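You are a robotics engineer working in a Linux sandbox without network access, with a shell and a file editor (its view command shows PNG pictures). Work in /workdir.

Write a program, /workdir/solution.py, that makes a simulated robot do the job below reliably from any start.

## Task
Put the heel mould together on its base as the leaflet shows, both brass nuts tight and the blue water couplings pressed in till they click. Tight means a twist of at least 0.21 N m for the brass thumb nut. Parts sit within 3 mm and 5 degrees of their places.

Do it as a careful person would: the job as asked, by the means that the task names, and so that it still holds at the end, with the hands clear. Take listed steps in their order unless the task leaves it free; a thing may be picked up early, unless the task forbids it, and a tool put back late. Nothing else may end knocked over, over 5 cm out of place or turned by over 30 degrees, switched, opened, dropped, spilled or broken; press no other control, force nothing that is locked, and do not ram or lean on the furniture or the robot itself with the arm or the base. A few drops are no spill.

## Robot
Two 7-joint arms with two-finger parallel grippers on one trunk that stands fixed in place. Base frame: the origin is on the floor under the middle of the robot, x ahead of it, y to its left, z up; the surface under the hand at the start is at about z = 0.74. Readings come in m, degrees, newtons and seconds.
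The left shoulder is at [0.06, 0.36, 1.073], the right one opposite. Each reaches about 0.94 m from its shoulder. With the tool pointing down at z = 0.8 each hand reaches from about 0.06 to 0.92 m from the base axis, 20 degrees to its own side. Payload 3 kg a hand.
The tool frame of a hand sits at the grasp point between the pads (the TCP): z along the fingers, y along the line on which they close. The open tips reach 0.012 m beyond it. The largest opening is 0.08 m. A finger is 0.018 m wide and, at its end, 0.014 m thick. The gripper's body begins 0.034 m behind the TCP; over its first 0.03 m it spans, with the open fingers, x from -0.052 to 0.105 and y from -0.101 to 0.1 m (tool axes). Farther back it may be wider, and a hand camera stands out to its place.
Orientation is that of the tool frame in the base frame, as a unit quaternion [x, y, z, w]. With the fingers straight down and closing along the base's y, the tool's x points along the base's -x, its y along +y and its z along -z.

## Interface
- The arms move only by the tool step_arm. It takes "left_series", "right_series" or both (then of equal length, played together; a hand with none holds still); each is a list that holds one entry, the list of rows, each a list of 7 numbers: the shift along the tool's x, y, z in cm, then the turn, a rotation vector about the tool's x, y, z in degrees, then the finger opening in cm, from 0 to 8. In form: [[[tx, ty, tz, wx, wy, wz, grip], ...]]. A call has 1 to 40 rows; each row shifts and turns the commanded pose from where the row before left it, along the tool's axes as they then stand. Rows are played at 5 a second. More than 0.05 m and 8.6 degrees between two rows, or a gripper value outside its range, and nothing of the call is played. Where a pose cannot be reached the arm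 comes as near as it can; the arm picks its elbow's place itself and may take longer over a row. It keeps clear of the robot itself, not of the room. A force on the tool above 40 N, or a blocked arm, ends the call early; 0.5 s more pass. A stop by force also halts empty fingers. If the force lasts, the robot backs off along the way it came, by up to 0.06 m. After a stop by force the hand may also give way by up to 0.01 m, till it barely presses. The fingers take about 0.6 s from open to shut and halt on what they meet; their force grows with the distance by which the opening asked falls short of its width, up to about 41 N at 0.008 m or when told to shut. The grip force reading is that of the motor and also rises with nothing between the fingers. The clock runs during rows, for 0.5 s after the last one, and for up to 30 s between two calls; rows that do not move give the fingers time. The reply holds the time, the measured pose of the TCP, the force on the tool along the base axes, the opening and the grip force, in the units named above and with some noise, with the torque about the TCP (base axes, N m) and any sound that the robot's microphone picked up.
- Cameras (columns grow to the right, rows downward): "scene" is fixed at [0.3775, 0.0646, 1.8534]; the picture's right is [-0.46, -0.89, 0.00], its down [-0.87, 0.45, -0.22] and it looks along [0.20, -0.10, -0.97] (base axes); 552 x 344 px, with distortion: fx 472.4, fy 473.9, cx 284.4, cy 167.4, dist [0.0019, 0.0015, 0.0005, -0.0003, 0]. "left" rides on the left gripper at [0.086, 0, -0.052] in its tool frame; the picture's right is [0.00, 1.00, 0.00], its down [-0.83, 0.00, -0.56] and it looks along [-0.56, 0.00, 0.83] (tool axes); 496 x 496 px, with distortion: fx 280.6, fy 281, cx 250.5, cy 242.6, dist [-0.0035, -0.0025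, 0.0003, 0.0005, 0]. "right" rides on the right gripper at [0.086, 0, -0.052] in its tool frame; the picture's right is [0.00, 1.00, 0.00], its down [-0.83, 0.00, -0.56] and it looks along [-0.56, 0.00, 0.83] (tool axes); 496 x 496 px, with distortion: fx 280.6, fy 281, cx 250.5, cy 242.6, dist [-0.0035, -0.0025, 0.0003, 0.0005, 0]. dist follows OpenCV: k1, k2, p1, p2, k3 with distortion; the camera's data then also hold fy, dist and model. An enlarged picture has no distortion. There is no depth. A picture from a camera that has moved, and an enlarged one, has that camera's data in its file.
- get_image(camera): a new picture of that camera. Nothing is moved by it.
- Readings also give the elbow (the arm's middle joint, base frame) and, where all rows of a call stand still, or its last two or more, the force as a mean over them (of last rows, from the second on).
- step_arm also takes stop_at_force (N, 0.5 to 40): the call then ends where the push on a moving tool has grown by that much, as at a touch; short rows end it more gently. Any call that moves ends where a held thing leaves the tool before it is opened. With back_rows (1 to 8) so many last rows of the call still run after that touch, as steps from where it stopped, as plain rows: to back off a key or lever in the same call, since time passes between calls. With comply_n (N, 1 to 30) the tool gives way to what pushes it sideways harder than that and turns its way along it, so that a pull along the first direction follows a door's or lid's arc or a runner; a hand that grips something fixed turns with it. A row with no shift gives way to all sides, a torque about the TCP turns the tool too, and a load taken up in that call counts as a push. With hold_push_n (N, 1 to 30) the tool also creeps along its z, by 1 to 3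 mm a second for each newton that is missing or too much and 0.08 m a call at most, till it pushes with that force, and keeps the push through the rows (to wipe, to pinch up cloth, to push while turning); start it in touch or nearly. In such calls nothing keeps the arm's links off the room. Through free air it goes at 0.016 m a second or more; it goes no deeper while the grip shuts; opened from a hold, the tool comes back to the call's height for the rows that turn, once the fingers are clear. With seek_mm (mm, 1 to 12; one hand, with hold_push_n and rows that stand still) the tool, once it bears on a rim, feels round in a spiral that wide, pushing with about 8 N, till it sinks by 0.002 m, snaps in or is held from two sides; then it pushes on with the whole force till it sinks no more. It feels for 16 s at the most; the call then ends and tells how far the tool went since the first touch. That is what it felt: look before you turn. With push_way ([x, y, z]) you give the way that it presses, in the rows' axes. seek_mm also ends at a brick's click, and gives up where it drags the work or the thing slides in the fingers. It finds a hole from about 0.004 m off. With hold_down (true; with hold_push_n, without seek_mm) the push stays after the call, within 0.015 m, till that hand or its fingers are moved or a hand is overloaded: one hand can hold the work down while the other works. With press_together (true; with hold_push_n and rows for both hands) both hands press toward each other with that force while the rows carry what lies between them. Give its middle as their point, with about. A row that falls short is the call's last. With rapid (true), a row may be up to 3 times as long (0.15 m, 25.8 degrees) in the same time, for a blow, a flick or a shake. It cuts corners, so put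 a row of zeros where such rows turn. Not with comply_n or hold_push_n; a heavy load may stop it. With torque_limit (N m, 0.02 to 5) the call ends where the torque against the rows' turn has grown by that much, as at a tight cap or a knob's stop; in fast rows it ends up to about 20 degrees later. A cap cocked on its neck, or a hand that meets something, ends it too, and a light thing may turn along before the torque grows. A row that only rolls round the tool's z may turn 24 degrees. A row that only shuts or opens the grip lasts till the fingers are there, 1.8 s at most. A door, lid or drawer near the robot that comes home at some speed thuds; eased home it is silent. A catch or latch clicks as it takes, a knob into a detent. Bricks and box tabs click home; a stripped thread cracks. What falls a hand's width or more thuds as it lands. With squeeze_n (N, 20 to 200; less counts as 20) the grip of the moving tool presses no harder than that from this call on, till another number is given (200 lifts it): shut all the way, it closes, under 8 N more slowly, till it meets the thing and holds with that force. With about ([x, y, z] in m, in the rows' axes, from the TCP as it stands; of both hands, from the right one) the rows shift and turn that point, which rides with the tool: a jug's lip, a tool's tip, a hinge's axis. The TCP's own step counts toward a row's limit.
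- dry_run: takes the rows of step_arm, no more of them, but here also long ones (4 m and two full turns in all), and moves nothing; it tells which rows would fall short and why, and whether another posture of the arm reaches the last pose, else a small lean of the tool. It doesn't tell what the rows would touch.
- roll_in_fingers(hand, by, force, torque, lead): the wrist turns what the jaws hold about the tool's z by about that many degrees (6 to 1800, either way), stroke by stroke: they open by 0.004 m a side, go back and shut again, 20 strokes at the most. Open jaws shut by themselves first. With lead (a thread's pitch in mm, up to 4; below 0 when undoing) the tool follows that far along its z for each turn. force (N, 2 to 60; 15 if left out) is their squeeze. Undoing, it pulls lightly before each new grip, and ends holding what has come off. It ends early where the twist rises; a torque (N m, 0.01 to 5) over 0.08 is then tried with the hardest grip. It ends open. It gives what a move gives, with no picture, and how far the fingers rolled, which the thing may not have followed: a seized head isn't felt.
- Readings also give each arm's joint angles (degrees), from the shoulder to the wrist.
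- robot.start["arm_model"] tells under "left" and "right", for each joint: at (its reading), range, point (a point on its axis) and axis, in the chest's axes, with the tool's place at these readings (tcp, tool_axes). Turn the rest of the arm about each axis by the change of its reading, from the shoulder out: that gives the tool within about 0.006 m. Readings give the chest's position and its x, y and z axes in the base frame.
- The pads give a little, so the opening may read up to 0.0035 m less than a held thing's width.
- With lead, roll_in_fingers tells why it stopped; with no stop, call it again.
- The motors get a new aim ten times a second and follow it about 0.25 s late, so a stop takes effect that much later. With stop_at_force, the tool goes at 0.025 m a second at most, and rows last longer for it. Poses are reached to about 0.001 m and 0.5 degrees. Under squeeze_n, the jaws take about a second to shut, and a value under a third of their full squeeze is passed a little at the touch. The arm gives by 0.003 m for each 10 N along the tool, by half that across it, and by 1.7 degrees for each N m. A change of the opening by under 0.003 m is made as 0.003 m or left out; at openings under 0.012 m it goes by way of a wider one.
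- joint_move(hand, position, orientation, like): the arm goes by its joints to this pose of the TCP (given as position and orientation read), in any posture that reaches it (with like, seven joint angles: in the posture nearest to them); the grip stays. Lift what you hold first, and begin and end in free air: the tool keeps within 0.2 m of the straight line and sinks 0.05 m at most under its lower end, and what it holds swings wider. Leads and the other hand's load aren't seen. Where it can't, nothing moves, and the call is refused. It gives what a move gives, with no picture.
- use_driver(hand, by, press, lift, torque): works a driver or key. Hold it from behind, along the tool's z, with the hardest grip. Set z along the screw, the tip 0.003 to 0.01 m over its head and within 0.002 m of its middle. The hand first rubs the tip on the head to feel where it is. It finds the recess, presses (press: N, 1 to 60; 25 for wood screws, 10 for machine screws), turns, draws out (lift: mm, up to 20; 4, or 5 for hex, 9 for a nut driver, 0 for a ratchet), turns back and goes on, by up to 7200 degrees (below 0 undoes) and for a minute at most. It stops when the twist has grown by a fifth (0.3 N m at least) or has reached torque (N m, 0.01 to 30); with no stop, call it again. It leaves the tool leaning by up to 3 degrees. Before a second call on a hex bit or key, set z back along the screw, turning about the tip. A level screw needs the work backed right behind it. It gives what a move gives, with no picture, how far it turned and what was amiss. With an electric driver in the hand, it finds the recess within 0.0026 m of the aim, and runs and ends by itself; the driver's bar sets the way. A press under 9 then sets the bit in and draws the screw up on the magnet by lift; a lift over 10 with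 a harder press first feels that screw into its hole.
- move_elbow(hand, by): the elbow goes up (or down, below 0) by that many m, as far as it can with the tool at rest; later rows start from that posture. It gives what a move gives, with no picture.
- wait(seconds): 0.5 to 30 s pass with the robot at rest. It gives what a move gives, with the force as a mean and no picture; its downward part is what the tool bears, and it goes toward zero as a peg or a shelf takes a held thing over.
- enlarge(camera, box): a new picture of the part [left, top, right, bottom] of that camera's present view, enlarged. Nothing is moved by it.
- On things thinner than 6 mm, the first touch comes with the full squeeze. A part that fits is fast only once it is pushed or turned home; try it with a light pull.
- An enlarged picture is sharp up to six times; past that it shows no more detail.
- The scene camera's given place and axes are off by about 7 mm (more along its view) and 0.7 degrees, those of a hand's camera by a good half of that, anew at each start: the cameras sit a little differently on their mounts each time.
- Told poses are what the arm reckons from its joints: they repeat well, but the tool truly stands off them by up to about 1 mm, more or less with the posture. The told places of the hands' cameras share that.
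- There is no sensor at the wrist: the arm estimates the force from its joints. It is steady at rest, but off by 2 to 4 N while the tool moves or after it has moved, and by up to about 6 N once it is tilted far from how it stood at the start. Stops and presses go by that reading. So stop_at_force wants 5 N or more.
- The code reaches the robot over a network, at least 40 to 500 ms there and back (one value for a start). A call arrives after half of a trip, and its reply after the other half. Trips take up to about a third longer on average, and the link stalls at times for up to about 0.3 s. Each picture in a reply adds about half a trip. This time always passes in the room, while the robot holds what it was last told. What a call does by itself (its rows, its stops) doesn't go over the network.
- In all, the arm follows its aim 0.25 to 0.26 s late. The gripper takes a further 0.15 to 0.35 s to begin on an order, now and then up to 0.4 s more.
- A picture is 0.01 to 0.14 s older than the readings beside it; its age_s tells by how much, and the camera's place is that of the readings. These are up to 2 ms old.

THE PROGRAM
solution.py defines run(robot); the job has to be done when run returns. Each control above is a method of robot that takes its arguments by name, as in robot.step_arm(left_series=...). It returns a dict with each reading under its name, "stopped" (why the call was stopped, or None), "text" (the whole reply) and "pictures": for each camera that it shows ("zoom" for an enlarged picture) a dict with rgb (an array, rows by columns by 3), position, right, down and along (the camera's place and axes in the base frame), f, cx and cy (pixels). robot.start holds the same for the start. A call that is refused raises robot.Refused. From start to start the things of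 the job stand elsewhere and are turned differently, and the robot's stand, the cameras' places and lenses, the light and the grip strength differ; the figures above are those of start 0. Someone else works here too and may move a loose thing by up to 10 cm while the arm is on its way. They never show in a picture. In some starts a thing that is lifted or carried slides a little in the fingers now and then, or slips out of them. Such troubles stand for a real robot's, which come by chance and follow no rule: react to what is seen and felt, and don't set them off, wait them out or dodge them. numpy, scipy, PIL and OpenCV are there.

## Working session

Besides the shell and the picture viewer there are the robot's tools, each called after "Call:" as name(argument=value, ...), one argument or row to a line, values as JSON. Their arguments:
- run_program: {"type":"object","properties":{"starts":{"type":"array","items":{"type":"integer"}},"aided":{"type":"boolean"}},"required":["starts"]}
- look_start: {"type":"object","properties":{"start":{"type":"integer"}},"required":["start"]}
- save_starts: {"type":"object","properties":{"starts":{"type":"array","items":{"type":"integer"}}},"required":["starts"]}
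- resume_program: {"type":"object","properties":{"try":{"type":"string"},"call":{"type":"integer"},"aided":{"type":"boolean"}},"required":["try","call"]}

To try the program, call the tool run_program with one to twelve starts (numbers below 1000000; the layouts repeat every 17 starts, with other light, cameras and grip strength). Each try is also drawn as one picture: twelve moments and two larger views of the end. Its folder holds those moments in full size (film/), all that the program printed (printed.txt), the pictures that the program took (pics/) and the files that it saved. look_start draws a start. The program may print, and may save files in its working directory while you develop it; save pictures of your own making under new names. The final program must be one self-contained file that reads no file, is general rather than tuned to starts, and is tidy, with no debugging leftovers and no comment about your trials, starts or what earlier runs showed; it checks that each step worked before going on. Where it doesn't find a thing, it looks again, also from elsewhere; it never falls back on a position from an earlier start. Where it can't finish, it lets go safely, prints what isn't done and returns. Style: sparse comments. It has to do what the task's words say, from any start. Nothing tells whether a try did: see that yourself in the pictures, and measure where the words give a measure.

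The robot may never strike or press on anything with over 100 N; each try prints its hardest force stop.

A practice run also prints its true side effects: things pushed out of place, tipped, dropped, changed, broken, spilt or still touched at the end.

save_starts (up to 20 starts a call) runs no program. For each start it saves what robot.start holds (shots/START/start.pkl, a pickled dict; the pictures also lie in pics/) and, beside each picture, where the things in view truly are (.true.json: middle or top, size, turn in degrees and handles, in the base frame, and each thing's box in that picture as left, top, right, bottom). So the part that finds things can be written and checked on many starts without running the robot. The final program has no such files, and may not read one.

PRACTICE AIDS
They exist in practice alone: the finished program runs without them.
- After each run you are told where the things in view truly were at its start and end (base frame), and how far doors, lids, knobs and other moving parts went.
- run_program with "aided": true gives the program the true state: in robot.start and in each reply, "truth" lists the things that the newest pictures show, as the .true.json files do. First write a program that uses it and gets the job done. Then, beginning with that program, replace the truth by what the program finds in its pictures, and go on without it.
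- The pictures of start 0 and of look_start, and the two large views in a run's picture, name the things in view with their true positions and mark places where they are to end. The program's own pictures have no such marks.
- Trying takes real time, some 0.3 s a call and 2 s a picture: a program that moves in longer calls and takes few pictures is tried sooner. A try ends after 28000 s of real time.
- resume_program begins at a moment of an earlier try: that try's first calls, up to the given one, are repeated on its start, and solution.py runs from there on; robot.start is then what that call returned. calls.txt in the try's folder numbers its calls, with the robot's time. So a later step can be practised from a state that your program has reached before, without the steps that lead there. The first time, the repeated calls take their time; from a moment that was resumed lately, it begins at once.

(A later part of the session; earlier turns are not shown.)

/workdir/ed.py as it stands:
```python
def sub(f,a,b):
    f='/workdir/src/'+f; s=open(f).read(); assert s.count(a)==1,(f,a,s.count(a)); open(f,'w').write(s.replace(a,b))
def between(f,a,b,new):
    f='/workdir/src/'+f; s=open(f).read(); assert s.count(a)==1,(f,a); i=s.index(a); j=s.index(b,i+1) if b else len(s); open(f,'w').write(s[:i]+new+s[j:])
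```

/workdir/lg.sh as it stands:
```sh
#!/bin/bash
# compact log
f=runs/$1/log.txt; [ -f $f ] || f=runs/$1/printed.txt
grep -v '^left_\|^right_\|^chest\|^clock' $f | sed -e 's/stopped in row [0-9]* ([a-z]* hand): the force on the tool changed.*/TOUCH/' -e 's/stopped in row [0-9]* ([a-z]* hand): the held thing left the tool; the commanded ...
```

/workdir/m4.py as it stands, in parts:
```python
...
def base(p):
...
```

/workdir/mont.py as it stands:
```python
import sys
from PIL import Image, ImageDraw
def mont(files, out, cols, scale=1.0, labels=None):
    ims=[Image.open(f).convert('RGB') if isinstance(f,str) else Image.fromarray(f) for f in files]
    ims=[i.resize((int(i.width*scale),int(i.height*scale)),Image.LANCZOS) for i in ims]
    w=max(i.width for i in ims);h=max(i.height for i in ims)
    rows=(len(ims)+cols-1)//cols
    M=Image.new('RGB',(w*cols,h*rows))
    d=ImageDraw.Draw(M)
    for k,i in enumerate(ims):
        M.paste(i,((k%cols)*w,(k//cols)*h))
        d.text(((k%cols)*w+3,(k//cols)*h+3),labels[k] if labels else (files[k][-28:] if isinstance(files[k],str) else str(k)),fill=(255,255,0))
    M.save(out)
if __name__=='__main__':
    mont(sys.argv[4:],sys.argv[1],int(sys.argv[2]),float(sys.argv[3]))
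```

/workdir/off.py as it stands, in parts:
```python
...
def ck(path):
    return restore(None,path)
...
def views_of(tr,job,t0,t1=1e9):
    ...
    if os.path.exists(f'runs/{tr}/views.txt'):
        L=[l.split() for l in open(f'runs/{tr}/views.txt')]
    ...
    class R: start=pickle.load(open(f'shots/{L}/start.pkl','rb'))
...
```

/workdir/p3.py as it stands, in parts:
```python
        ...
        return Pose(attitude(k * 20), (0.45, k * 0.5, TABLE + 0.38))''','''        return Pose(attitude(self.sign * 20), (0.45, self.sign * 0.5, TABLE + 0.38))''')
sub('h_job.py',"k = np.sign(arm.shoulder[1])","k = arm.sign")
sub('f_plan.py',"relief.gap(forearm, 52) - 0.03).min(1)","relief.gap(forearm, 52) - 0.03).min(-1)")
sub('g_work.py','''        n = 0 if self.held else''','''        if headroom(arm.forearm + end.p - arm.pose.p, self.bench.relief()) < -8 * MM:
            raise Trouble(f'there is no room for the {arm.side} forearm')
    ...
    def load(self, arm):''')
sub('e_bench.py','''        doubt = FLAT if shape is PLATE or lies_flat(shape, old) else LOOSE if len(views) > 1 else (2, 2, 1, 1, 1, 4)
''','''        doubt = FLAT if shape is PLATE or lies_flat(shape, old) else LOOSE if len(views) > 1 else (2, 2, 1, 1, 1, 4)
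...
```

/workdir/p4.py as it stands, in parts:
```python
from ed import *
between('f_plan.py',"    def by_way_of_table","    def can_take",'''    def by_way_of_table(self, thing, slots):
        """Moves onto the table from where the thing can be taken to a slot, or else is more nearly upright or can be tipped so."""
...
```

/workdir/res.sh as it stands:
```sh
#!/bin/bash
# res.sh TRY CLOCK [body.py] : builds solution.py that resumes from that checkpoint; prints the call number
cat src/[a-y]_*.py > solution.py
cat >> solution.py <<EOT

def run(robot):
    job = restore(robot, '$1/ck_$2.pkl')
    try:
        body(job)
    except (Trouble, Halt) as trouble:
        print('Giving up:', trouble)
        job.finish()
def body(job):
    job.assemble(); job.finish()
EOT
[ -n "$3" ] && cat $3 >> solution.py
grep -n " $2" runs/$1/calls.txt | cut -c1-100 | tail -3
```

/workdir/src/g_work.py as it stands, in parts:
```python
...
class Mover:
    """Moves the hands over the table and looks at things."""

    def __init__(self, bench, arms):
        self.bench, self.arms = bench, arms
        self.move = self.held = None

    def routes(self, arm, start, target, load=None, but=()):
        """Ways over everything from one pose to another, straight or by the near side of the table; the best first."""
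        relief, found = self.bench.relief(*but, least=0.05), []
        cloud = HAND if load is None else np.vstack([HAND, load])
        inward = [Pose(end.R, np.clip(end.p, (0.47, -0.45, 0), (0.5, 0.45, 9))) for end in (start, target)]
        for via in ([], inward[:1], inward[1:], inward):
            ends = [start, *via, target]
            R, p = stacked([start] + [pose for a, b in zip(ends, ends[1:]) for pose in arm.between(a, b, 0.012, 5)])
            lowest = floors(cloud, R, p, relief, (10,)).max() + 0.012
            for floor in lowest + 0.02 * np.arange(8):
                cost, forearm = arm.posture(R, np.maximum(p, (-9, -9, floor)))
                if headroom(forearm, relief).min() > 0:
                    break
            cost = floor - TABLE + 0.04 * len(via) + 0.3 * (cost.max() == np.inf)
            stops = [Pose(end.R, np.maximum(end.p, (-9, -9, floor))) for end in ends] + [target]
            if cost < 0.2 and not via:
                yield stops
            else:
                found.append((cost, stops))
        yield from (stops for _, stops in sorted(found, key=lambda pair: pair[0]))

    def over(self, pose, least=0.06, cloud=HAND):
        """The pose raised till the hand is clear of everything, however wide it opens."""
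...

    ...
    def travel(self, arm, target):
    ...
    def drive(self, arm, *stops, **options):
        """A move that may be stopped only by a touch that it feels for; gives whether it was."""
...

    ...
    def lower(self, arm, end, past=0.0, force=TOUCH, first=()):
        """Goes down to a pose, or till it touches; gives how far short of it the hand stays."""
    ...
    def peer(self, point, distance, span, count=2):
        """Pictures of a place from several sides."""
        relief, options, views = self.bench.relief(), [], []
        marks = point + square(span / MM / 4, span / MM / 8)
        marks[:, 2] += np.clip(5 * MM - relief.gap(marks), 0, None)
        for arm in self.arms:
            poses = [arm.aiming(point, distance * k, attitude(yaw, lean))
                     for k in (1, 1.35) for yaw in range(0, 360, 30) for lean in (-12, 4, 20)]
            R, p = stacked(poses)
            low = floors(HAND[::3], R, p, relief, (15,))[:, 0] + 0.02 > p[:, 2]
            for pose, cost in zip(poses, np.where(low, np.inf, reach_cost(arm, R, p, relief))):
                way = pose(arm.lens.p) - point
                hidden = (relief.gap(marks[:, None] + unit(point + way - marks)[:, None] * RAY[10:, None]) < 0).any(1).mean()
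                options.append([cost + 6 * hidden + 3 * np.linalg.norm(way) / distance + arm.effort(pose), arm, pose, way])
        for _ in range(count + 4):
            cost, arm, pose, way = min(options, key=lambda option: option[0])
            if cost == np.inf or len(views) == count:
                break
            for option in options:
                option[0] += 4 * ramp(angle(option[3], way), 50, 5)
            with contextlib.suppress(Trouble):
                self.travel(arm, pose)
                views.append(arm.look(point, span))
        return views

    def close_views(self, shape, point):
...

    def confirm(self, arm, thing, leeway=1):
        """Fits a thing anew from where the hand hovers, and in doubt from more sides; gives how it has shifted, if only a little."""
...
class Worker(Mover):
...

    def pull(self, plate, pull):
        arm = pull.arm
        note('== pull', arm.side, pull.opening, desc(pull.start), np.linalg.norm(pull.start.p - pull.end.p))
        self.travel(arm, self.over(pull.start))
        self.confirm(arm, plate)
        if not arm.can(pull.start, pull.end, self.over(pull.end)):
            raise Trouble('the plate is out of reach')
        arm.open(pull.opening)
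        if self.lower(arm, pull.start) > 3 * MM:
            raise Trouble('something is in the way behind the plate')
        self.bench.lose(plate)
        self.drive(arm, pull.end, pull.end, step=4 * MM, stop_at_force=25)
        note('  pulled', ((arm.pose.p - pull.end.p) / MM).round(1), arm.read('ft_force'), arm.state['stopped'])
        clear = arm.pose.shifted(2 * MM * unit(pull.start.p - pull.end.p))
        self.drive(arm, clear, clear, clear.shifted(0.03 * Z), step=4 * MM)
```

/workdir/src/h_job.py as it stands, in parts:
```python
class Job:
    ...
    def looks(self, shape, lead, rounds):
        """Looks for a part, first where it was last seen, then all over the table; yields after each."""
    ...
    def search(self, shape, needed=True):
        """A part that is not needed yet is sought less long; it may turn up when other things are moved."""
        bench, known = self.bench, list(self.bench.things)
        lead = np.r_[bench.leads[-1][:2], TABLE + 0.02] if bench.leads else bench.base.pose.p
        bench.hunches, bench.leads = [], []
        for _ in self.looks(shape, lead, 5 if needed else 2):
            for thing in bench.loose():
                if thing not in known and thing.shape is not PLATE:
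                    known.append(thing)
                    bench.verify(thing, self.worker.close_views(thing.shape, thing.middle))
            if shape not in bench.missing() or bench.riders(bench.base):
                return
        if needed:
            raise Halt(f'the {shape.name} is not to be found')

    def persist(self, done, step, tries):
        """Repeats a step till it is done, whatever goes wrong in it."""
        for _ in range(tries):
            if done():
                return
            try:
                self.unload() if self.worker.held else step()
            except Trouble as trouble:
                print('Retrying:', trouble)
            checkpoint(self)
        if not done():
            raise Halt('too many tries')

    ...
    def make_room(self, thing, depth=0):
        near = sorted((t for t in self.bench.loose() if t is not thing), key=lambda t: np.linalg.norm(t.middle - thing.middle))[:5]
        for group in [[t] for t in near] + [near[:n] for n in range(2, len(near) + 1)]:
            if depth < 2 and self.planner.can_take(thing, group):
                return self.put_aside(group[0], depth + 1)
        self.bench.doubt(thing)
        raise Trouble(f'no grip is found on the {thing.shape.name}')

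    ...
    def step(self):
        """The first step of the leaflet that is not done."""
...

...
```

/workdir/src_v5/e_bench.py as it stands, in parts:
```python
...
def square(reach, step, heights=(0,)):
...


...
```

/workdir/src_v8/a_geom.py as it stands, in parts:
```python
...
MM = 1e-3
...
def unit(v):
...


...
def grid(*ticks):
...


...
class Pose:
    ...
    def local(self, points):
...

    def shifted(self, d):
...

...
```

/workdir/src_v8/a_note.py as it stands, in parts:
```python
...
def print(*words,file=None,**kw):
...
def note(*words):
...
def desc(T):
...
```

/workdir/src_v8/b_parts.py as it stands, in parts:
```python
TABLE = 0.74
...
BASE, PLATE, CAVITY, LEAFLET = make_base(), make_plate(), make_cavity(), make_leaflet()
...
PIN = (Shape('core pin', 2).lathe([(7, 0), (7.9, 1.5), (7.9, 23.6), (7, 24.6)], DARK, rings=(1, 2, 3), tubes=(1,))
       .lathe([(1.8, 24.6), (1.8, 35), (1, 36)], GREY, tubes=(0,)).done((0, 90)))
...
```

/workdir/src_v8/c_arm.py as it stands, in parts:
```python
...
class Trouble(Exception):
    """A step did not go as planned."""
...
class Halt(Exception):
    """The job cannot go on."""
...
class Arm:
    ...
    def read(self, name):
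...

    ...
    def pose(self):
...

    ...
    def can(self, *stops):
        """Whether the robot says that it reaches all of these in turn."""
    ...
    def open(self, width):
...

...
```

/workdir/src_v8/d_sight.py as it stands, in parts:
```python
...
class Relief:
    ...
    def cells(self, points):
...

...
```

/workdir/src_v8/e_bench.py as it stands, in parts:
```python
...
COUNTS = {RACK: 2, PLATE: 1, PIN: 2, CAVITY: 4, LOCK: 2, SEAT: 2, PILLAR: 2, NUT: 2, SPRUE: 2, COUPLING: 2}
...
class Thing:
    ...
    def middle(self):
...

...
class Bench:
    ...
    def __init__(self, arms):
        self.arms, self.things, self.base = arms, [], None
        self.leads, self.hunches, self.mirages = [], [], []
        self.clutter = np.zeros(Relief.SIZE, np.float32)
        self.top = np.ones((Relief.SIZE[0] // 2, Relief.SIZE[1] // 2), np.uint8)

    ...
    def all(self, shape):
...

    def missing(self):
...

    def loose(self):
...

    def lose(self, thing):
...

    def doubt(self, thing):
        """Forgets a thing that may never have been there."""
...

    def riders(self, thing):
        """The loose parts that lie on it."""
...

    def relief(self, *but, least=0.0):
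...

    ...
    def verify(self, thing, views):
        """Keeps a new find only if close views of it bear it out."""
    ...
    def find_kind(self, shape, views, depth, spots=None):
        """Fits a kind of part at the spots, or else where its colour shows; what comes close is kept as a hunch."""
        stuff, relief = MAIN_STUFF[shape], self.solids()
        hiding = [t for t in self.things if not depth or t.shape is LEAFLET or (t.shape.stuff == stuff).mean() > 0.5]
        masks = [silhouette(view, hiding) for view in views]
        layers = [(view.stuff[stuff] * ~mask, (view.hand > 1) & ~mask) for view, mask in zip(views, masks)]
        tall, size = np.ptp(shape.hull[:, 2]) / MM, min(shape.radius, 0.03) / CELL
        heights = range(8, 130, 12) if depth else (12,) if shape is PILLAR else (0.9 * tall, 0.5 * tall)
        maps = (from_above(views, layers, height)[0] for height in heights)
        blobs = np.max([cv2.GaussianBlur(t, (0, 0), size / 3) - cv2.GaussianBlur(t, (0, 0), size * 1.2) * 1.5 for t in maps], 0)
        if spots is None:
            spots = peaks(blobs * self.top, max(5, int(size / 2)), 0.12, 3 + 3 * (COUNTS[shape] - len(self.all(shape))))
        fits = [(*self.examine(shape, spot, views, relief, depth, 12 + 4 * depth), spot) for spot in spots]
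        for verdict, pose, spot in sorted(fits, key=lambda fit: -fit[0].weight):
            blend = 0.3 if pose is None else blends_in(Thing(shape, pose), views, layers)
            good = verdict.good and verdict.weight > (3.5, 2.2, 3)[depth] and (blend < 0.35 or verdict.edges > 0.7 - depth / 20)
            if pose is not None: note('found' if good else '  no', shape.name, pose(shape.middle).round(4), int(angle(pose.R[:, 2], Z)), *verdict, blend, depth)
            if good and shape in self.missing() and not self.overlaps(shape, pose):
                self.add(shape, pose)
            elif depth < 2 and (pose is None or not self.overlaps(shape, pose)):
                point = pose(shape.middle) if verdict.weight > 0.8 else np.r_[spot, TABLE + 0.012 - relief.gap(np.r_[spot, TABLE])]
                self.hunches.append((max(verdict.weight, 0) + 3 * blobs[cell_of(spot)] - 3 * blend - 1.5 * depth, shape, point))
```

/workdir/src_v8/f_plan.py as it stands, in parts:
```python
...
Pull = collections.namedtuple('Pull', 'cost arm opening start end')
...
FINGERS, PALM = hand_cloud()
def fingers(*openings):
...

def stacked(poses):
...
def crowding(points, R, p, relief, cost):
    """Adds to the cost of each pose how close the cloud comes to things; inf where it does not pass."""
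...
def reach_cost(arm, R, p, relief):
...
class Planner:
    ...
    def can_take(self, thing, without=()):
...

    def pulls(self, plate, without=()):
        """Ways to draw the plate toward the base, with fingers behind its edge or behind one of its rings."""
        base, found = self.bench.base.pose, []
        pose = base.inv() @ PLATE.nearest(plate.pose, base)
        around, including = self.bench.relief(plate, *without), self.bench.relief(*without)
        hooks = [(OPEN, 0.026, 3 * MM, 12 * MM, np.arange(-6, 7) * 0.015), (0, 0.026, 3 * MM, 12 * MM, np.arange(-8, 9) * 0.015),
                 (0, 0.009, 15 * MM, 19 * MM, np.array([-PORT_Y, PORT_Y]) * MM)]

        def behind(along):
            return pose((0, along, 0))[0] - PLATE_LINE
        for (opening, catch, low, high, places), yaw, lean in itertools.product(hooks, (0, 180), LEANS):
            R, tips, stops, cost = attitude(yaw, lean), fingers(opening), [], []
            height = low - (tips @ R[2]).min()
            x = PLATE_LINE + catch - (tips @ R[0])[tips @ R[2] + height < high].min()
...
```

```bash
cd /workdir && cat > /tmp/e.py <<'EOF'
from ed import *
g='g_work.py'; h='h_job.py'; e='e_bench.py'; f='f_plan.py'
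sub(e, "self.leads, self.hunches, self.mirages = [], [], []", "self.leads, self.followed, self.hunches, self.mirages = [], [], [], []")
sub(e, """3 + 3 * (COUNTS[shape] - len(self.all(shape))))
""", """3 + 3 * (COUNTS[shape] - len(self.all(shape))))
            spots += [lead[:2] for lead in self.followed if depth]
""")
sub(h, "bench.hunches, bench.leads = [], []", "bench.leads, bench.followed, bench.hunches = [], bench.leads[-1:], []")
sub(g, "relief, (10,)).max() + 0.012\n            for floor", "relief, (10,)).max() + 0.012 + self.berth\n            for floor")
sub(g, "cost = floor - TABLE + 0.04 * len(via)", "cost = floor - self.berth - TABLE + 0.04 * len(via)")
sub(g, "relief, (15,))[:, 0] + 0.02 > p[:, 2]", "relief, (15,))[:, 0] + max(0.02, 0.01 + self.berth) > p[:, 2]")
sub(g, """        self.move = self.held = None

""", """        self.move = self.held = None
        self.berth = 0.0

""")
sub(g, '''"""Moves the hands over the table and looks at things."""''', '''"""Moves the hands over the table and looks at things. berth: how much higher than usual they keep."""''')
between(h, "        for _ in self.looks(shape, lead, 5 if needed else 2):", "    def persist(", """        self.worker.berth = 0.045
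        try:
            for _ in self.looks(shape, lead, 5 if needed else 2):
                for thing in bench.loose():
                    if thing not in known and thing.shape is not PLATE:
                        known.append(thing)
                        bench.verify(thing, self.worker.close_views(thing.shape, thing.middle))
                if shape not in bench.missing() or bench.riders(bench.base):
                    return
        finally:
            self.worker.berth = 0.0
        if needed:
            raise Halt(f'the {shape.name} is not to be found')

""")
sub(h, """        self.bench.doubt(thing)
        raise Trouble(f'no grip""", """        drags = self.planner.drags(thing)
        if drags:
            return self.worker.pull(thing, drags[0])
        self.bench.doubt(thing)
        raise Trouble(f'no grip""")
sub(f, "    def pulls(self, plate, without=()):", '''    def drags(self, thing):
        """Ways to draw a part out of a tight place, with the shut fingertips pressed on its top."""
        skin, around = thing.pose(thing.shape.skin), self.bench.relief(thing)
        room = cv2.distanceTransform((around.map < (thing.height + 3) * MM).astype(np.uint8), cv2.DIST_L2, 5)
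        ways = square(32, 2)
        along = np.array([room[around.cells(skin[:200] + share * ways[:, None])] for share in np.linspace(0, 1, 7)]).clip(0, 30)
        gain = along[-1].min(1) + along[-1].mean(1) - along[0].min() - along[0].mean() - np.linalg.norm(ways, axis=1) / 0.02
        gain[((along == 0).mean(2) > (along[0] == 0).mean() + 0.02).any(0)] = 0
        way, crest = ways[gain.argmax()], skin[skin[:, 2] > skin[:, 2].max() - MM]
        crest = crest[np.linalg.norm(crest - crest.mean(0), axis=1).argmin()]
        starts = [Pose(R, crest - R @ tip) for R in map(attitude, range(0, 360, 15)) for tip in grid((-6, 0, 6), range(-9, 10, 3), [12]) * MM]
        (R, p), found = stacked(starts), []
        for arm in self.arms if gain.max() > 1.5 else ():
            cost = reach_cost(arm, R, p, around) + (p - crest) @ unit(way) / 0.01
            for share in (0, 0.5, 1):
                cost = crowding(np.vstack([fingers(0), PALM]), R, p + share * way, around, cost)
            found += [Pull(cost[i], arm, 0, starts[i], starts[i].shifted(way - 3 * MM * Z)) for i in np.flatnonzero(cost < np.inf)]
        return sorted(found, key=lambda pull: pull.cost)

    def pulls(self, plate):''')
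sub(f, "around, including = self.bench.relief(plate, *without), self.bench.relief(*without)\n        hooks", "around, including = self.bench.relief(plate), self.bench.relief()\n        hooks")
between(g, "    def pull(self, plate, pull):", None, '''    def pull(self, thing, pull):
        arm, way = pull.arm, pull.end.p - pull.start.p
        note('== pull', thing.shape.name, thing.middle.round(3), arm.side, pull.opening, desc(pull.start), (way / MM).round(1))
        self.travel(arm, self.over(pull.start))
        self.confirm(arm, thing)
        if not arm.can(pull.start, pull.end, self.over(pull.end)):
            raise Trouble(f'the {thing.shape.name} is out of reach')
        arm.open(pull.opening)
        if self.lower(arm, pull.start) > 3 * MM:
            raise Trouble(f'something is in the way at the {thing.shape.name}')
        thing.pose = thing.pose.shifted(0.75 * way * (1, 1, 0))
        self.bench.lose(thing)
        self.drive(arm, pull.start.shifted(way * Z), pull.end, pull.end, step=4 * MM if thing.shape is PLATE else 2 * MM, stop_at_force=25)
        note('  pulled', ((arm.pose.p - pull.end.p) / MM).round(1), arm.read('ft_force'), arm.state['stopped'])
        clear = arm.pose.shifted(-2 * MM * unit(way) * (thing.shape is PLATE))
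        self.drive(arm, clear, clear, clear.shifted(0.03 * Z), step=4 * MM)
''')
EOF
PYTHONPATH=. python3 /tmp/e.py; grep -n "pulls(" src/*.py; cat > t31.py <<'EOF'
from off import *
for tr,c in (('035_start92','318.8'),('035_start101','319.5')):
    job=ck(f'{tr}/ck_{c}.pkl'); B=job.bench; base=B.base.pose
    for t in B.riders(B.base):
        print(tr,t.shape.name,(base.local(t.middle)/MM).round(1),(base.R.T@t.pose.R[:,2]).round(2),t.height)
        t0=time.time(); D=job.planner.drags(t); print(len(D),round(time.time()-t0,1))
        if D:
            d=D[0]; way=d.end.p-d.start.p; print(d.cost,d.arm.side,desc(d.start),(base.R.T@way/MM).round(1),((d.start.p-t.middle)/MM).round(1))
            p0=t.pose
            for k in (.5,.75,.88,.94,1):
                t.pose=p0.shifted(k*way*(1,1,0)); print(k,job.planner.can_take(t),len(job.planner.drags(t)))
EOF
python3 t31.py
```

```text
src/f_plan.py:296:    def pulls(self, plate):
src/h_job.py:185:        pulls = self.planner.pulls(plate)
```

```bash
cd /workdir && for s in 92 101; do W=150 ./lg.sh 035_start$s | grep -n -A14 INJECT | head -24; echo; done
```

```text
95:INJECT Retry core pin [0.635 -0.114 0.875] 0.0 318.8
96-Retrying: the core pin slipped out
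97-CK ck_318.8.pkl real 516
98- socket core pin [0.634 -0.113 0.746] 0.45 0.32 0.45 0.93 0.45
99- socket core pin [0.634 -0.178 0.746] None None 0 0 -9
100-found core pin [0.6249 -0.104 0.7685] 89 0.8 0.99 7.18 0.0 2
101-found core pin [0.6202 -0.0944 0.7685] 90 0.77 0.97 6.02 0.0 2
102- no core pin [0.6349 -0.1377 0.7885] 90 0.5 0.98 2.86 0.0 2
103- no core pin [0.6133 -0.154 0.776 ] 89 0.44 1.0 2.5 0.0 2
104- no core pin [0.6335 -0.1778 0.7631] 155 0.49 1.0 2.07 0.0 2
105- no core pin [0.6143 -0.1654 0.7795] 90 0.39 1.0 1.43 0.0 2
106- no core pin [0.6442 -0.1173 0.7893] 54 0.4 0.95 1.39 0.0 2
107- verify core pin [0.625 -0.104 0.769] 0.88 0.99 9.12 0.07 0.94
108-CK ck_385.7.pkl real 608
109-Retrying: no grip is found on the core pin

97:INJECT Retry core pin [0.683 0.023 0.848] 0.0 319.5
98-Retrying: the core pin slipped out
99-CK ck_319.5.pkl real 488
100- review seat core [0.59]
101- no core pin [0.5384 0.1858 0.748 ] 89 0.39 0.34 -2.38 0.05 1
102- no core pin [0.5378 0.1854 0.748 ] 90 0.41 0.27 -2.62 0.03 1
103- no core pin [0.5467 0.1773 0.7555] 90 0.38 0.25 -3.54 0.03 1
104- no core pin [0.5567 0.1685 0.7646] 90 0.34 0.22 -4.17 0.03 1
105- socket core pin [0.684 0.023 0.746] 0.76 -1.17 0.35 0.99 0.35
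106- no core pin [0.7007 0.1721 0.771 ] 90 0.4 0.97 1.71 0.0 1
107- no core pin [0.676 0.222 0.748] 89 0.0 0.5 -0.5 0.0 1
108- no core pin [0.5184 0.1877 0.7982] 92 0.47 0.41 -1.41 0.22 1
109-found core pin [0.6659 0.0119 0.7691] 90 0.78 0.99 6.34 0.0 2
110-found core pin [0.6658 0.0119 0.769 ] 91 0.79 0.99 6.27 0.0 2
111-found core pin [0.662 0.0347 0.7796] 90 0.51 0.99 3.35 0.0 2
```

```bash
cd /workdir && W=150 ./lg.sh 035_start101 | grep -A25 INJECT | grep -m1 -B3 "no grip" ; sed -i "s/('035_start92','318.8'),('035_start101','319.5')/('035_start92','385.7'),('035_start101',sys.argv[1])/" t31.py; c=$(./lg.sh 035_start101 | grep -A25 INJECT | grep -m1 -B1 "no grip" | head -1 | sed 's/CK ck_//; s/.pkl.*//'); echo $c; python3 t31.py $c
```

```text
 elbow now 17.59 [0.6 0.3 -0.2]
 verify core pin [0.665 0.012 0.769] 0.85 0.99 7.59 0.5 1.94
CK ck_395.4.pkl real 595
Retrying: no grip is found on the core pin
395.4
```

```bash
cd /workdir && cat > t32.py <<'EOF'
from off import *
for tr,c in (('035_start92','385.7'),('035_start101','395.4')):
    job=ck(f'{tr}/ck_{c}.pkl'); B=job.bench; base=B.base.pose
    for t in B.all(PIN): print(tr,t.slot and t.slot.name,(base.local(t.middle)/MM).round(1),round(t.height,1),[x.shape.name for x in B.riders(B.base)], B.base.height)
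EOF
python3 t32.py; sed -n 1,12p t31.py; python3 t31.py 395.4
```

```text
035_start92 None [-264.3  -63.3   17.9] -0.1 [] 0.0
035_start101 core pin at +32 mm [-0.  32.4 24. ] 6.0 [] 0.0
from off import *
for tr,c in (('035_start92','385.7'),('035_start101',sys.argv[1])):
    job=ck(f'{tr}/ck_{c}.pkl'); B=job.bench; base=B.base.pose
    for t in B.riders(B.base):
        print(tr,t.shape.name,(base.local(t.middle)/MM).round(1),(base.R.T@t.pose.R[:,2]).round(2),t.height)
        t0=time.time(); D=job.planner.drags(t); print(len(D),round(time.time()-t0,1))
        if D:
            d=D[0]; way=d.end.p-d.start.p; print(d.cost,d.arm.side,desc(d.start),(base.R.T@way/MM).round(1),((d.start.p-t.middle)/MM).round(1))
            p0=t.pose
            for k in (.5,.75,.88,.94,1):
                t.pose=p0.shifted(k*way*(1,1,0)); print(k,job.planner.can_take(t),len(job.planner.drags(t)))
```

```bash
cd /workdir && cat > t31.py <<'EOF'
from off import *
for tr,c,t0,spot in (('035_start92','385.7',365,(.625,-.104)),('035_start101','395.4',372,(.665,.012))):
    job=ck(f'{tr}/ck_{c}.pkl'); B=job.bench; base=B.base.pose
    V=views_of(tr,job,t0,float(c)+.1); t1=time.time(); B.find_kind(PIN,V[-3:],1,[np.array(spot)]); print(len(V),time.time()-t1)
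    for t in B.riders(B.base):
        print(tr,t.shape.name,(base.local(t.middle)/MM).round(1),(base.R.T@t.pose.R[:,2]).round(2),t.height)
        t0=time.time(); D=job.planner.drags(t); print(len(D),round(time.time()-t0,1))
        if D:
            d=D[0]; way=d.end.p-d.start.p; print(d.cost,d.arm.side,desc(d.start),(base.R.T@way/MM).round(1),((d.start.p-t.middle)/MM).round(1))
            p0=t.pose
            for k in (.5,.75,.88,.94,1):
                t.pose=p0.shifted(k*way*(1,1,0)); print(k,job.planner.can_take(t),len(job.planner.drags(t)))
EOF
python3 t31.py
```

```text
found core pin [ 0.6249 -0.104   0.7685] 90 0.88 0.99 8.1 0.0 1
3 0.7934820652008057
035_start92 core pin [-9.4 41.3 28.5] [ 0.44 -0.9  -0.02] 20.46611995222891
481 0.2
-1.0816546600035326 right yaw 105 lean 0 z 48.5 [12. -4. -3.] [-12.6   8.2  20. ]
0.5 True 515
0.75 True 546
0.88 True 0
0.94 True 0
1 True 0
found core pin [0.6655 0.012  0.7688] 91 0.85 0.99 6.59 0.0 1
3 1.1429977416992188
035_start101 core pin [-18.7 -43.   28.8] [ 0.03 -1.   -0.02] 20.739306161979385
516 0.2
-1.0814206342747967 left yaw -45 lean 0 z 48.9 [18.  4. -3.] [-10.8   3.1  20. ]
0.5 False 550
0.75 True 583
0.88 True 590
0.94 True 0
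1 True 0
```

```bash
cd /workdir && cat > e12.py <<'EOF'
def body(job):
    first = job.step()
    job.persist(lambda: job.step() is not first, job.fill, 30); note('STEP DONE')
EOF
./res.sh 035_start101 319.5 e12.py
```

```text
187:187 319.5 s step_arm
```

Call:
resume_program(
  try="035_start101",
  call=187,
)

```text
start 101: the program ran to its end; ended at 599 s after 151 calls; force stops 0; side effects: none; picture: runs/039_start101/film.png
truly, at the start (base frame, m): mould cover plate middle [0.819, 0.064, 0.748], turned -89.0 degrees; core pin middle [0.578, -0.009, 0.758], turned -102.0 degrees; cavity block middle [0.464, 0.355, 0.766], turned -110.0 degrees; cavity block middle [0.498, 0.197, 0.766], turned 75.0 degrees; brass locking block middle [0.525, 0.274, 0.761], turned 72.0 degrees; seat core middle [0.478, 0.033, 0.748], turned -170.0 degrees; guide pillar middle [0.863, 0.346, 0.792], turned -82.0 degrees; copper sprue bush middle [0.603, 0.326, 0.756], turned 154.0 degrees; core pin middle [0.536, -0.089, 0.758], turned 119.0 degrees; cavity block middle [0.559, -0.148, 0.766], turned 88.0 degrees; cavity block middle [0.843, -0.306, 0.766], turned -102.0 degrees; brass locking block middle [0.651, -0.289, 0.761], turned -118.0 degrees; seat core middle [0.431, -0.054, 0.748], turned -2.0 degrees; guide pillar middle [0.841, -0.215, 0.792], turned -85.0 degrees; copper sprue bush middle [0.505, -0.236, 0.756], turned 38.0 degrees; brass thumb nut middle [0.581, 0.158, 0.749], turned -114.0 degrees
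truly, at the end (base frame, m): mould cover plate middle [0.342, 0.094, 0.748], turned 75.0 degrees; core pin middle [0.685, 0.087, 0.764], turned -103.0 degrees; cavity block middle [0.464, 0.355, 0.766], turned -110.0 degrees; cavity block middle [0.498, 0.197, 0.766], turned 75.0 degrees; brass locking block middle [0.525, 0.274, 0.761], turned 72.0 degrees; seat core middle [0.478, 0.033, 0.748], turned -170.0 degrees; guide pillar middle [0.863, 0.346, 0.792], turned -82.0 degrees; copper sprue bush middle [0.603, 0.326, 0.756], turned 154.0 degrees; core pin middle [0.685, 0.023, 0.764], turned 35.0 degrees; cavity block middle [0.559, -0.148, 0.766], turned 88.0 degrees; cavity block middle [0.843, -0.306, 0.766], turned -102.0 degrees; brass locking block middle [0.651, -0.289, 0.761], turned -118.0 degrees; seat core middle [0.431, -0.054, 0.748], turned -2.0 degrees; guide pillar middle [0.841, -0.215, 0.792], turned -85.0 degrees; copper sprue bush middle [0.505, -0.236, 0.756], turned 38.0 degrees; brass thumb nut middle [0.581, 0.158, 0.749], turned -114.0 degrees
```

```bash
cd /workdir && W=150 ./lg.sh 039_start101 | grep -v "  no \|^ no \|elbow" | head -70; ./res.sh 035_start92 318.8 e12.py
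```

```text
 socket core pin [0.684 0.023 0.746] 11.86 3.79 0.49 1.0 0.39
found core pin [0.6652 0.0121 0.7686] 90 0.78 0.99 6.13 0.0 1
 verify core pin [0.665 0.012 0.769] 0.84 0.99 7.62 0.55 0.36
CK ck_369.3.pkl real 295
== pull core pin [0.665 0.012 0.769] left 0 yaw -45 lean 0 z 48.7 [18. 4. -3.]
 s001 confirm 0.85 0.93 6.61 0.87 1.11
 lower [0.4 0.6 0.4] [-1. 1.1 2.5] None 
 pulled [1.3 -1.8 3.4] [-0.8 -1.5 8.2] None
CK ck_390.9.pkl real 315
found core pin [0.6756 0.0137 0.7697] 89 0.69 0.98 5.44 0.0 1
 verify core pin [0.676 0.014 0.769] 0.76 0.99 7.16 0.75 3.18
CK ck_422.0.pkl real 343
== pull core pin [0.676 0.014 0.769] left 0 yaw -45 lean 0 z 49.1 [8. 2. -3.]
 s002 confirm 0.89 0.96 8.21 0.44 1.72
 lower [0.7 -0.1 -0. ] [-0.3 -0.1 1.8] None 
 pulled [-0.2 -1.4 2.7] [-1. -0.7 5.9] None
CK ck_447.1.pkl real 366
found core pin [0.6814 0.0141 0.7696] 86 0.76 0.99 6.37 0.0 1
 verify core pin [0.681 0.014 0.769] 0.74 0.98 7.01 0.99 0.68
CK ck_477.3.pkl real 393
== core pin [0.681 0.014 0.769] to [0.576 0.026 0.748] left 9.41 yaw 32 lean 8 z 40.2 > yaw 2 lean 6 z 19.7 clock 477.3
 s003 confirm 0.86 0.99 9.07 0.53 1.18
 lower [0.3 -0.6 0.1] [-1.7 -1.5 1.8] None 
 shut 25.4 34.47 38.5
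 s004 in hand 0.72 3 [-0.4 -0.6 -0.5] [0.1 0.1 -0.1]
 lower [0.4 -0.1 1.6] [-2.6 1.7 6.6] None 
 s005 confirm 0.91 0.92 9.09 1.92 4.5
CK ck_521.2.pkl real 436
== core pin [0.566 0.009 0.748] to [0.553 -0.044 0.742] left 7.62 yaw -122 lean 46 z 16.8 > yaw -107 lean -30 z 18.7 clock 521.2
 s006 confirm 0.85 0.94 7.9 0.12 0.25
 lower [-0.1 -0.1 -0.1] [2.9 -1.8 0. ] None 
 shut 15.0 15.8 38.1
 s007 in hand 0.84 1 [-0.4 0. 0.1] [0. 0. -0.]
 lower [-0.3 0.4 -0.2] [-0.8 0.7 2.4] None 
 s008 confirm 0.95 0.95 9.8 7.03 0.0
CK ck_563.3.pkl real 482
== core pin [0.553 -0.041 0.758] to core pin at -32 mm left 1.81 yaw -180 lean 0 z 29.4 > yaw -28 lean 0 z 35.4 clock 563.3
 s009 confirm 0.92 0.96 10.0 0.08 0.01
 lower [-0.8 -0.2 -0.5] [0.5 0.3 0.9] None 
 shut 14.6 15.79 37.3
 s010 in hand 0.87 1 [-0.2 -0.2 0.8] [0.1 -0.2 0. ]
 s011 host 0.83 [0.2 -0.8 -0.3]
 lower [0.2 0.8 -0.8] [-0.1 1. 0.8] None 
 lower [0.1 -0.1 -0.1] [0.6 1.5 1.9] None 
 s012 seated [0.91 0.87 0.82] [0. -0.1 0.3] True
CK ck_599.0.pkl real 518
STEP DONE
177:177 318.8 s step_arm
```

Call:
resume_program(
  try="035_start92",
  call=177,
)

```text
start 92: the program ran to its end; ended at 640 s after 151 calls; force stops 0; side effects: none; picture: runs/040_start92/film.png
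truly, at the start (base frame, m): mould cover plate middle [0.773, -0.176, 0.748], turned -89.0 degrees; core pin middle [0.523, 0.012, 0.758], turned -83.0 degrees; cavity block middle [0.449, -0.073, 0.766], turned 99.0 degrees; cavity block middle [0.368, -0.008, 0.766], turned -8.0 degrees; brass locking block middle [0.891, 0.145, 0.761], turned 94.0 degrees; seat core middle [0.522, 0.124, 0.748], turned -99.0 degrees; guide pillar middle [0.753, 0.182, 0.792], turned -90.0 degrees; copper sprue bush middle [0.694, -0.098, 0.756], turned 60.0 degrees; core pin middle [0.371, -0.208, 0.758], turned -80.0 degrees; cavity block middle [0.536, -0.303, 0.766], turned 145.0 degrees; cavity block middle [0.907, -0.435, 0.766], turned 73.0 degrees; brass locking block middle [0.475, -0.375, 0.761], turned 27.0 degrees; seat core middle [0.504, -0.161, 0.748], turned 16.0 degrees; guide pillar middle [0.81, -0.443, 0.792], turned -91.0 degrees; copper sprue bush middle [0.712, -0.281, 0.756], turned -78.0 degrees; brass thumb nut middle [0.646, 0.057, 0.749], turned -128.0 degrees
truly, at the end (base frame, m): mould cover plate middle [0.289, -0.123, 0.748], turned 95.0 degrees; core pin middle [0.635, -0.177, 0.764], turned -69.0 degrees; cavity block middle [0.449, -0.073, 0.766], turned 99.0 degrees; cavity block middle [0.368, -0.008, 0.766], turned -8.0 degrees; brass locking block middle [0.891, 0.145, 0.761], turned 94.0 degrees; seat core middle [0.522, 0.124, 0.748], turned -99.0 degrees; guide pillar middle [0.753, 0.182, 0.792], turned -90.0 degrees; copper sprue bush middle [0.376, 0.099, 0.756], turned -104.0 degrees; core pin middle [0.635, -0.112, 0.764], turned 114.0 degrees; cavity block middle [0.536, -0.303, 0.766], turned 145.0 degrees; cavity block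 middle [0.907, -0.435, 0.766], turned 73.0 degrees; brass locking block middle [0.475, -0.375, 0.761], turned 27.0 degrees; seat core middle [0.504, -0.161, 0.748], turned 16.0 degrees; guide pillar middle [0.81, -0.443, 0.792], turned -91.0 degrees; copper sprue bush middle [0.452, 0.051, 0.756], turned -48.0 degrees; brass thumb nut middle [0.646, 0.057, 0.749], turned -128.0 degrees
```

```bash
cd /workdir && W=120 ./lg.sh 040_start92 | grep "^==\|Retry\|STEP\|Giving\|STOP\|found\|shut" | head -40; ./res.sh 035_start102 660.7 e12.py
```

```text
found core pin [0.6251 -0.104 0.7682] 90 0.7 0.99 5.82 0.0 1
== pull core pin [0.625 -0.104 0.769] right 0 yaw 30 lean 0 z 48.7 [12. -6. -3.]
found core pin [0.6304 -0.1046 0.7696] 89 0.57 0.96 3.6 0.0 1
== core pin [0.634 -0.113 0.767] to [0.533 -0.01 0.748] right 9.63 yaw 145 lean 0 z 36.1 > yaw -5 lean 7 z 17.0 clock 40
 shut 14.5 24.87 37.3
Retrying: the grip on the core pin failed
== core pin [0.635 -0.113 0.767] to [0.535 -0.005 0.748] right 9.42 yaw -31 lean 0 z 36.7 > yaw -167 lean -7 z 16.7 cloc
Retrying: the core pin lies otherwise than thought
== core pin [0.636 -0.112 0.766] to [0.536 0.004 0.748] right 4.93 yaw -31 lean 0 z 34.5 > yaw -166 lean -7 z 15.9 clock
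 shut 14.7 15.75 37.2
== core pin [0.37 -0.209 0.758] to core pin at +32 mm left 3.69 yaw -165 lean 0 z 29.4 > yaw 30 lean 0 z 35.4 clock 498.
 shut 14.3 15.8 37.8
== core pin [0.517 -0.002 0.748] to [0.398 -0.172 0.742] left 11.78 yaw 13 lean -20 z 16.1 > yaw -122 lean 56 z 23.1 clo
 shut 14.5 15.75 37.1
== core pin [0.396 -0.173 0.758] to core pin at -32 mm right 2.99 yaw 30 lean 15 z 29.3 > yaw 27 lean 15 z 35.3 clock 59
 shut 14.5 15.78 36.8
STEP DONE
324:324 660.7 s step_arm
```

```bash
cd /workdir; ls -d runs/04*; tail -22 solution.py
```

```text
runs/040_start92

def run(robot):
    job = Job(robot)
    try:
        job.survey()
        job.assemble()
    except (Trouble, Halt) as trouble:
        print('Giving up:', trouble)
    job.finish()

def run(robot):
    job = restore(robot, '035_start102/ck_660.7.pkl')
    try:
        body(job)
    except (Trouble, Halt) as trouble:
        print('Giving up:', trouble)
        job.finish()
def body(job):
    job.assemble(); job.finish()
def body(job):
    first = job.step()
    job.persist(lambda: job.step() is not first, job.fill, 30); note('STEP DONE')
```

Call:
resume_program(
  try="035_start102",
  call=324,
)

```text
start 102: the program ran to its end; ended at 2024 s after 430 calls; force stops 0; side effects: none; picture: runs/041_start102/film.png
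truly, at the start (base frame, m): mould cover plate middle [0.778, 0.012, 0.748], turned -87.0 degrees; core pin middle [0.53, 0.297, 0.758], turned -72.0 degrees; cavity block middle [0.441, 0.255, 0.766], turned -45.0 degrees; cavity block middle [0.607, 0.206, 0.766], turned 114.0 degrees; brass locking block middle [0.701, 0.085, 0.761], turned 149.0 degrees; seat core middle [0.526, -0.12, 0.748], turned -84.0 degrees; guide pillar middle [0.762, 0.305, 0.792], turned -80.0 degrees; copper sprue bush middle [0.545, 0.106, 0.756], turned 67.0 degrees; core pin middle [0.717, -0.061, 0.758], turned -55.0 degrees; cavity block middle [0.55, -0.224, 0.766], turned -36.0 degrees; cavity block middle [0.499, -0.319, 0.766], turned -139.0 degrees; brass locking block middle [0.701, -0.193, 0.761], turned 58.0 degrees; seat core middle [0.465, -0.203, 0.748], turned 34.0 degrees; guide pillar middle [0.765, -0.275, 0.792], turned -90.0 degrees; copper sprue bush middle [0.803, -0.337, 0.756], turned 126.0 degrees; brass thumb nut middle [0.418, 0.126, 0.749], turned -39.0 degrees
truly, at the end (base frame, m): mould cover plate middle [0.323, -0.242, 0.748], turned -60.0 degrees; core pin middle [0.635, 0.038, 0.764], turned -103.0 degrees; cavity block middle [0.635, 0.023, 0.786], turned -90.0 degrees; cavity block middle [0.635, -0.013, 0.786], turned 90.0 degrees; brass locking block middle [0.356, 0.04, 0.761], turned 119.0 degrees; seat core middle [0.526, -0.12, 0.748], turned -84.0 degrees; guide pillar middle [0.762, 0.305, 0.792], turned -80.0 degrees; copper sprue bush middle [0.545, 0.106, 0.756], turned 67.0 degrees; core pin middle [0.635, -0.027, 0.764], turned 40.0 degrees; cavity block middle [0.637, 0.092, 0.787], turned -36.0 degrees; cavity block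 middle [0.499, -0.319, 0.766], turned -139.0 degrees; brass locking block middle [0.701, -0.193, 0.761], turned 58.0 degrees; seat core middle [0.465, -0.203, 0.748], turned 34.0 degrees; guide pillar middle [0.765, -0.275, 0.792], turned -90.0 degrees; copper sprue bush middle [0.803, -0.337, 0.756], turned 126.0 degrees; brass thumb nut middle [0.418, 0.126, 0.749], turned -39.0 degrees
```

```bash
cd /workdir && W=130 ./lg.sh 041_start102 | grep "^==\|Retry\|STEP\|Giving\|STOP\|found\|shut\|gone\|verify\|seated" | head -40; ./res.sh 035_start86 767.3 e12.py
```

```text
gone cavity block [0.635 -0.013 0.786]
found cavity block [0.7817 -0.0033 0.766 ] 0 0.52 0.99 7.73 0.15 0
found cavity block [0.7335 -0.0055 0.766 ] 0 0.44 0.99 5.84 0.03 0
 verify cavity block [0.787 0.002 0.766] 0.08 0.25 -9.83 7.48 0.36
gone sprue bush [0.545 0.106 0.757]
found cavity block [0.6521 0.3381 0.7545] 89 0.72 0.98 6.31 0.92 0
found sprue bush [0.5441 0.1057 0.7564] 0 0.79 0.83 6.99 0.0 0
 verify cavity block [0.652 0.343 0.755] 0.16 0.12 -10.09 5.07 0.51
 verify sprue bush [0.545 0.106 0.757] 0.85 0.86 9.19 0.81 0.01
found cavity block [0.7811 -0.0037 0.766 ] 0 0.52 0.99 7.65 0.16 0
found cavity block [0.7224 -0.0257 0.7661] 0 0.42 0.99 5.59 0.05 0
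found cavity block [0.5906 -0.1567 0.767 ] 90 0.45 0.94 4.44 0.24 0
 verify cavity block [0.788 -0.004 0.766] 0.07 0.24 -9.91 6.7 2.97
 verify cavity block [0.718 -0.03 0.766] 0.07 0.03 -12.52 6.21 2.61
found cavity block [0.5957 -0.0057 0.7897] 87 0.6 0.92 4.31 0.29 1
 verify cavity block [0.592 -0.002 0.79 ] 0.2 0.5 -4.83 5.38 3.74
found cavity block [0.7789 -0.0415 0.767 ] 89 0.59 0.99 8.16 0.0 0
found cavity block [0.6522 0.1543 0.8267] 91 0.44 0.92 2.64 0.14 1
 verify cavity block [0.784 -0.037 0.767] 0.04 0.26 -11.67 6.72 2.53
 verify cavity block [0.652 0.157 0.826] 0.21 0.31 -6.83 2.46 3.92
found cavity block [0.6349 -0.0139 0.7862] 0 0.72 0.99 9.47 0.7 1
 verify cavity block [0.635 -0.013 0.787] 0.92 1.0 13.18 0.82 1.74
== secure cavity block at -18 mm 0.0 0
 s001 seated [0.85 0.81 0.76] [0.2 0.1 0.6] True
== cavity block [0.441 0.255 0.766] to cavity block at +18 mm left 1.52 yaw -45 lean 15 z 45.4 > yaw -90 lean 15 z 65.4 clock 1978
 shut 54.0 54.0 32.8
 s005 seated [0.81 0.76 0.71] [0.2 0.6 0.6] True
STEP DONE
373:373 767.3 s step_arm
```

```bash
cd /workdir && W=120 ./lg.sh 041_start102 | grep -v "elbow" | head -34; echo ...; W=120 ./lg.sh 041_start102 | grep "CK\|HEARD\|hunch"; awk '$2>655 && $2<700' runs/041_start102/calls.txt | head -30
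```

```text
 unwind right True 40.81 [45. -46. -52. 135. -35. 79. 30.]
 review cavity block [0.41 0.31]
gone cavity block [0.635 -0.013 0.786]
 no cavity block [0.6948 -0.1654 0.766 ] 179 0.65 0.08 -1.13 0.27 1
 no cavity block [0.7386 -0.1927 0.766 ] 0 0.41 0.09 -2.4 0.07 1
 no cavity block [0.7367 -0.1911 0.767 ] 90 0.28 0.03 -5.12 0.08 1
 socket cavity block [0.635 0.023 0.76 ] None None 0 0 -9
 socket cavity block [0.635 -0.013 0.76 ] None None 0 0 -9
found cavity block [0.7817 -0.0033 0.766 ] 0 0.52 0.99 7.73 0.15 0
found cavity block [0.7335 -0.0055 0.766 ] 0 0.44 0.99 5.84 0.03 0
 no cavity block [0.5878 -0.1696 0.7545] 89 0.5 0.89 5.28 0.43 0
 no cavity block [0.5879 -0.1693 0.7545] 89 0.5 0.88 5.2 0.43 0
 no cavity block [0.8188 -0.0613 0.766 ] 0 0.3 0.97 2.62 0.24 1
 no cavity block [6.370e-01 7.000e-04 7.819e-01] 89 0.33 0.71 -0.92 0.77 1
 verify cavity block [0.787 0.002 0.766] 0.08 0.25 -9.83 7.48 0.36
 review sprue bush [0.01]
gone sprue bush [0.545 0.106 0.757]
 review core pin [0.26 0.53 0.52]
 no cavity block [0.4786 0.1163 0.766 ] 179 0.37 0.81 1.41 0.0 0
 no cavity block [0.5553 -0.3409 0.766 ] 0 0.3 0.88 1.24 0.05 0
 no cavity block [0.6689 -0.3261 0.766 ] 0 0.29 0.56 -1.24 0.07 0
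 no cavity block [0.5529 -0.4191 0.766 ] 0 0.28 0.5 -2.24 0.0 0
 no cavity block [0.4352 0.1541 0.766 ] 0 0.1 0.5 -3.96 0.03 0
 no cavity block [0.6474 -0.002 0.7867] 0 0.48 0.92 3.75 0.71 1
 no cavity block [0.4689 -0.2009 0.7837] 3 0.32 0.98 2.2 0.0 1
 no cavity block [0.4711 -0.1978 0.7838] 86 0.42 0.86 2.05 0.0 1
 no cavity block [0.549 -0.4167 0.7545] 90 0.26 0.92 0.39 0.07 1
 no cavity block [0.4201 0.1663 0.7545] 89 0.17 0.75 -1.95 0.08 1
 no cavity block [0.5865 -0.2097 0.766 ] 0 0.23 0.18 -5.82 0.09 1
found cavity block [0.6521 0.3381 0.7545] 89 0.72 0.98 6.31 0.92 0
 no cavity block [0.4905 -0.1455 0.766 ] 0 0.83 0.5 4.41 0.0 0
 no cavity block [0.4795 0.2928 0.766 ] 0 0.4 0.93 3.27 0.19 0
 no cavity block [0.4612 -0.1581 0.766 ] 0 0.66 0.5 2.84 0.01 0
 no cavity block [0.5444 0.2958 0.766 ] 0 0.25 0.99 1.78 0.29 0
...
hunch cavity block [0.588 -0.17 0.754] 3.66
hunch cavity block [0.49 -0.146 0.766] 3.26
hunch cavity block [0.461 -0.158 0.766] 1.49
hunch cavity block [0.479 0.293 0.766] 0.72
hunch cavity block [0.479 0.116 0.766] 0.68
CK ck_1282.7.pkl real 1984
hunch cavity block [0.52 -0.024 0.754] 3.62
hunch cavity block [0.631 0.046 0.8 ] 3.16
hunch cavity block [0.617 -0.19 0.767] 2.55
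hunch cavity block [0.634 -0.015 0.787] 2.46
CK ck_1975.2.pkl real 3026
CK ck_1978.7.pkl real 3029
CK ck_2023.2.pkl real 3086
322 655.2 s step_arm
323 655.5 s dry_run
324 660.7 s step_arm
325 661.7 s step_arm
326 662.0 s dry_run
327 667.1 s step_arm
328 669.6 s joint_move
329 669.9 s dry_run
330 675.0 s step_arm
331 675.2 s enlarge
332 675.7 s dry_run
333 680.4 s step_arm
334 680.6 s enlarge
```

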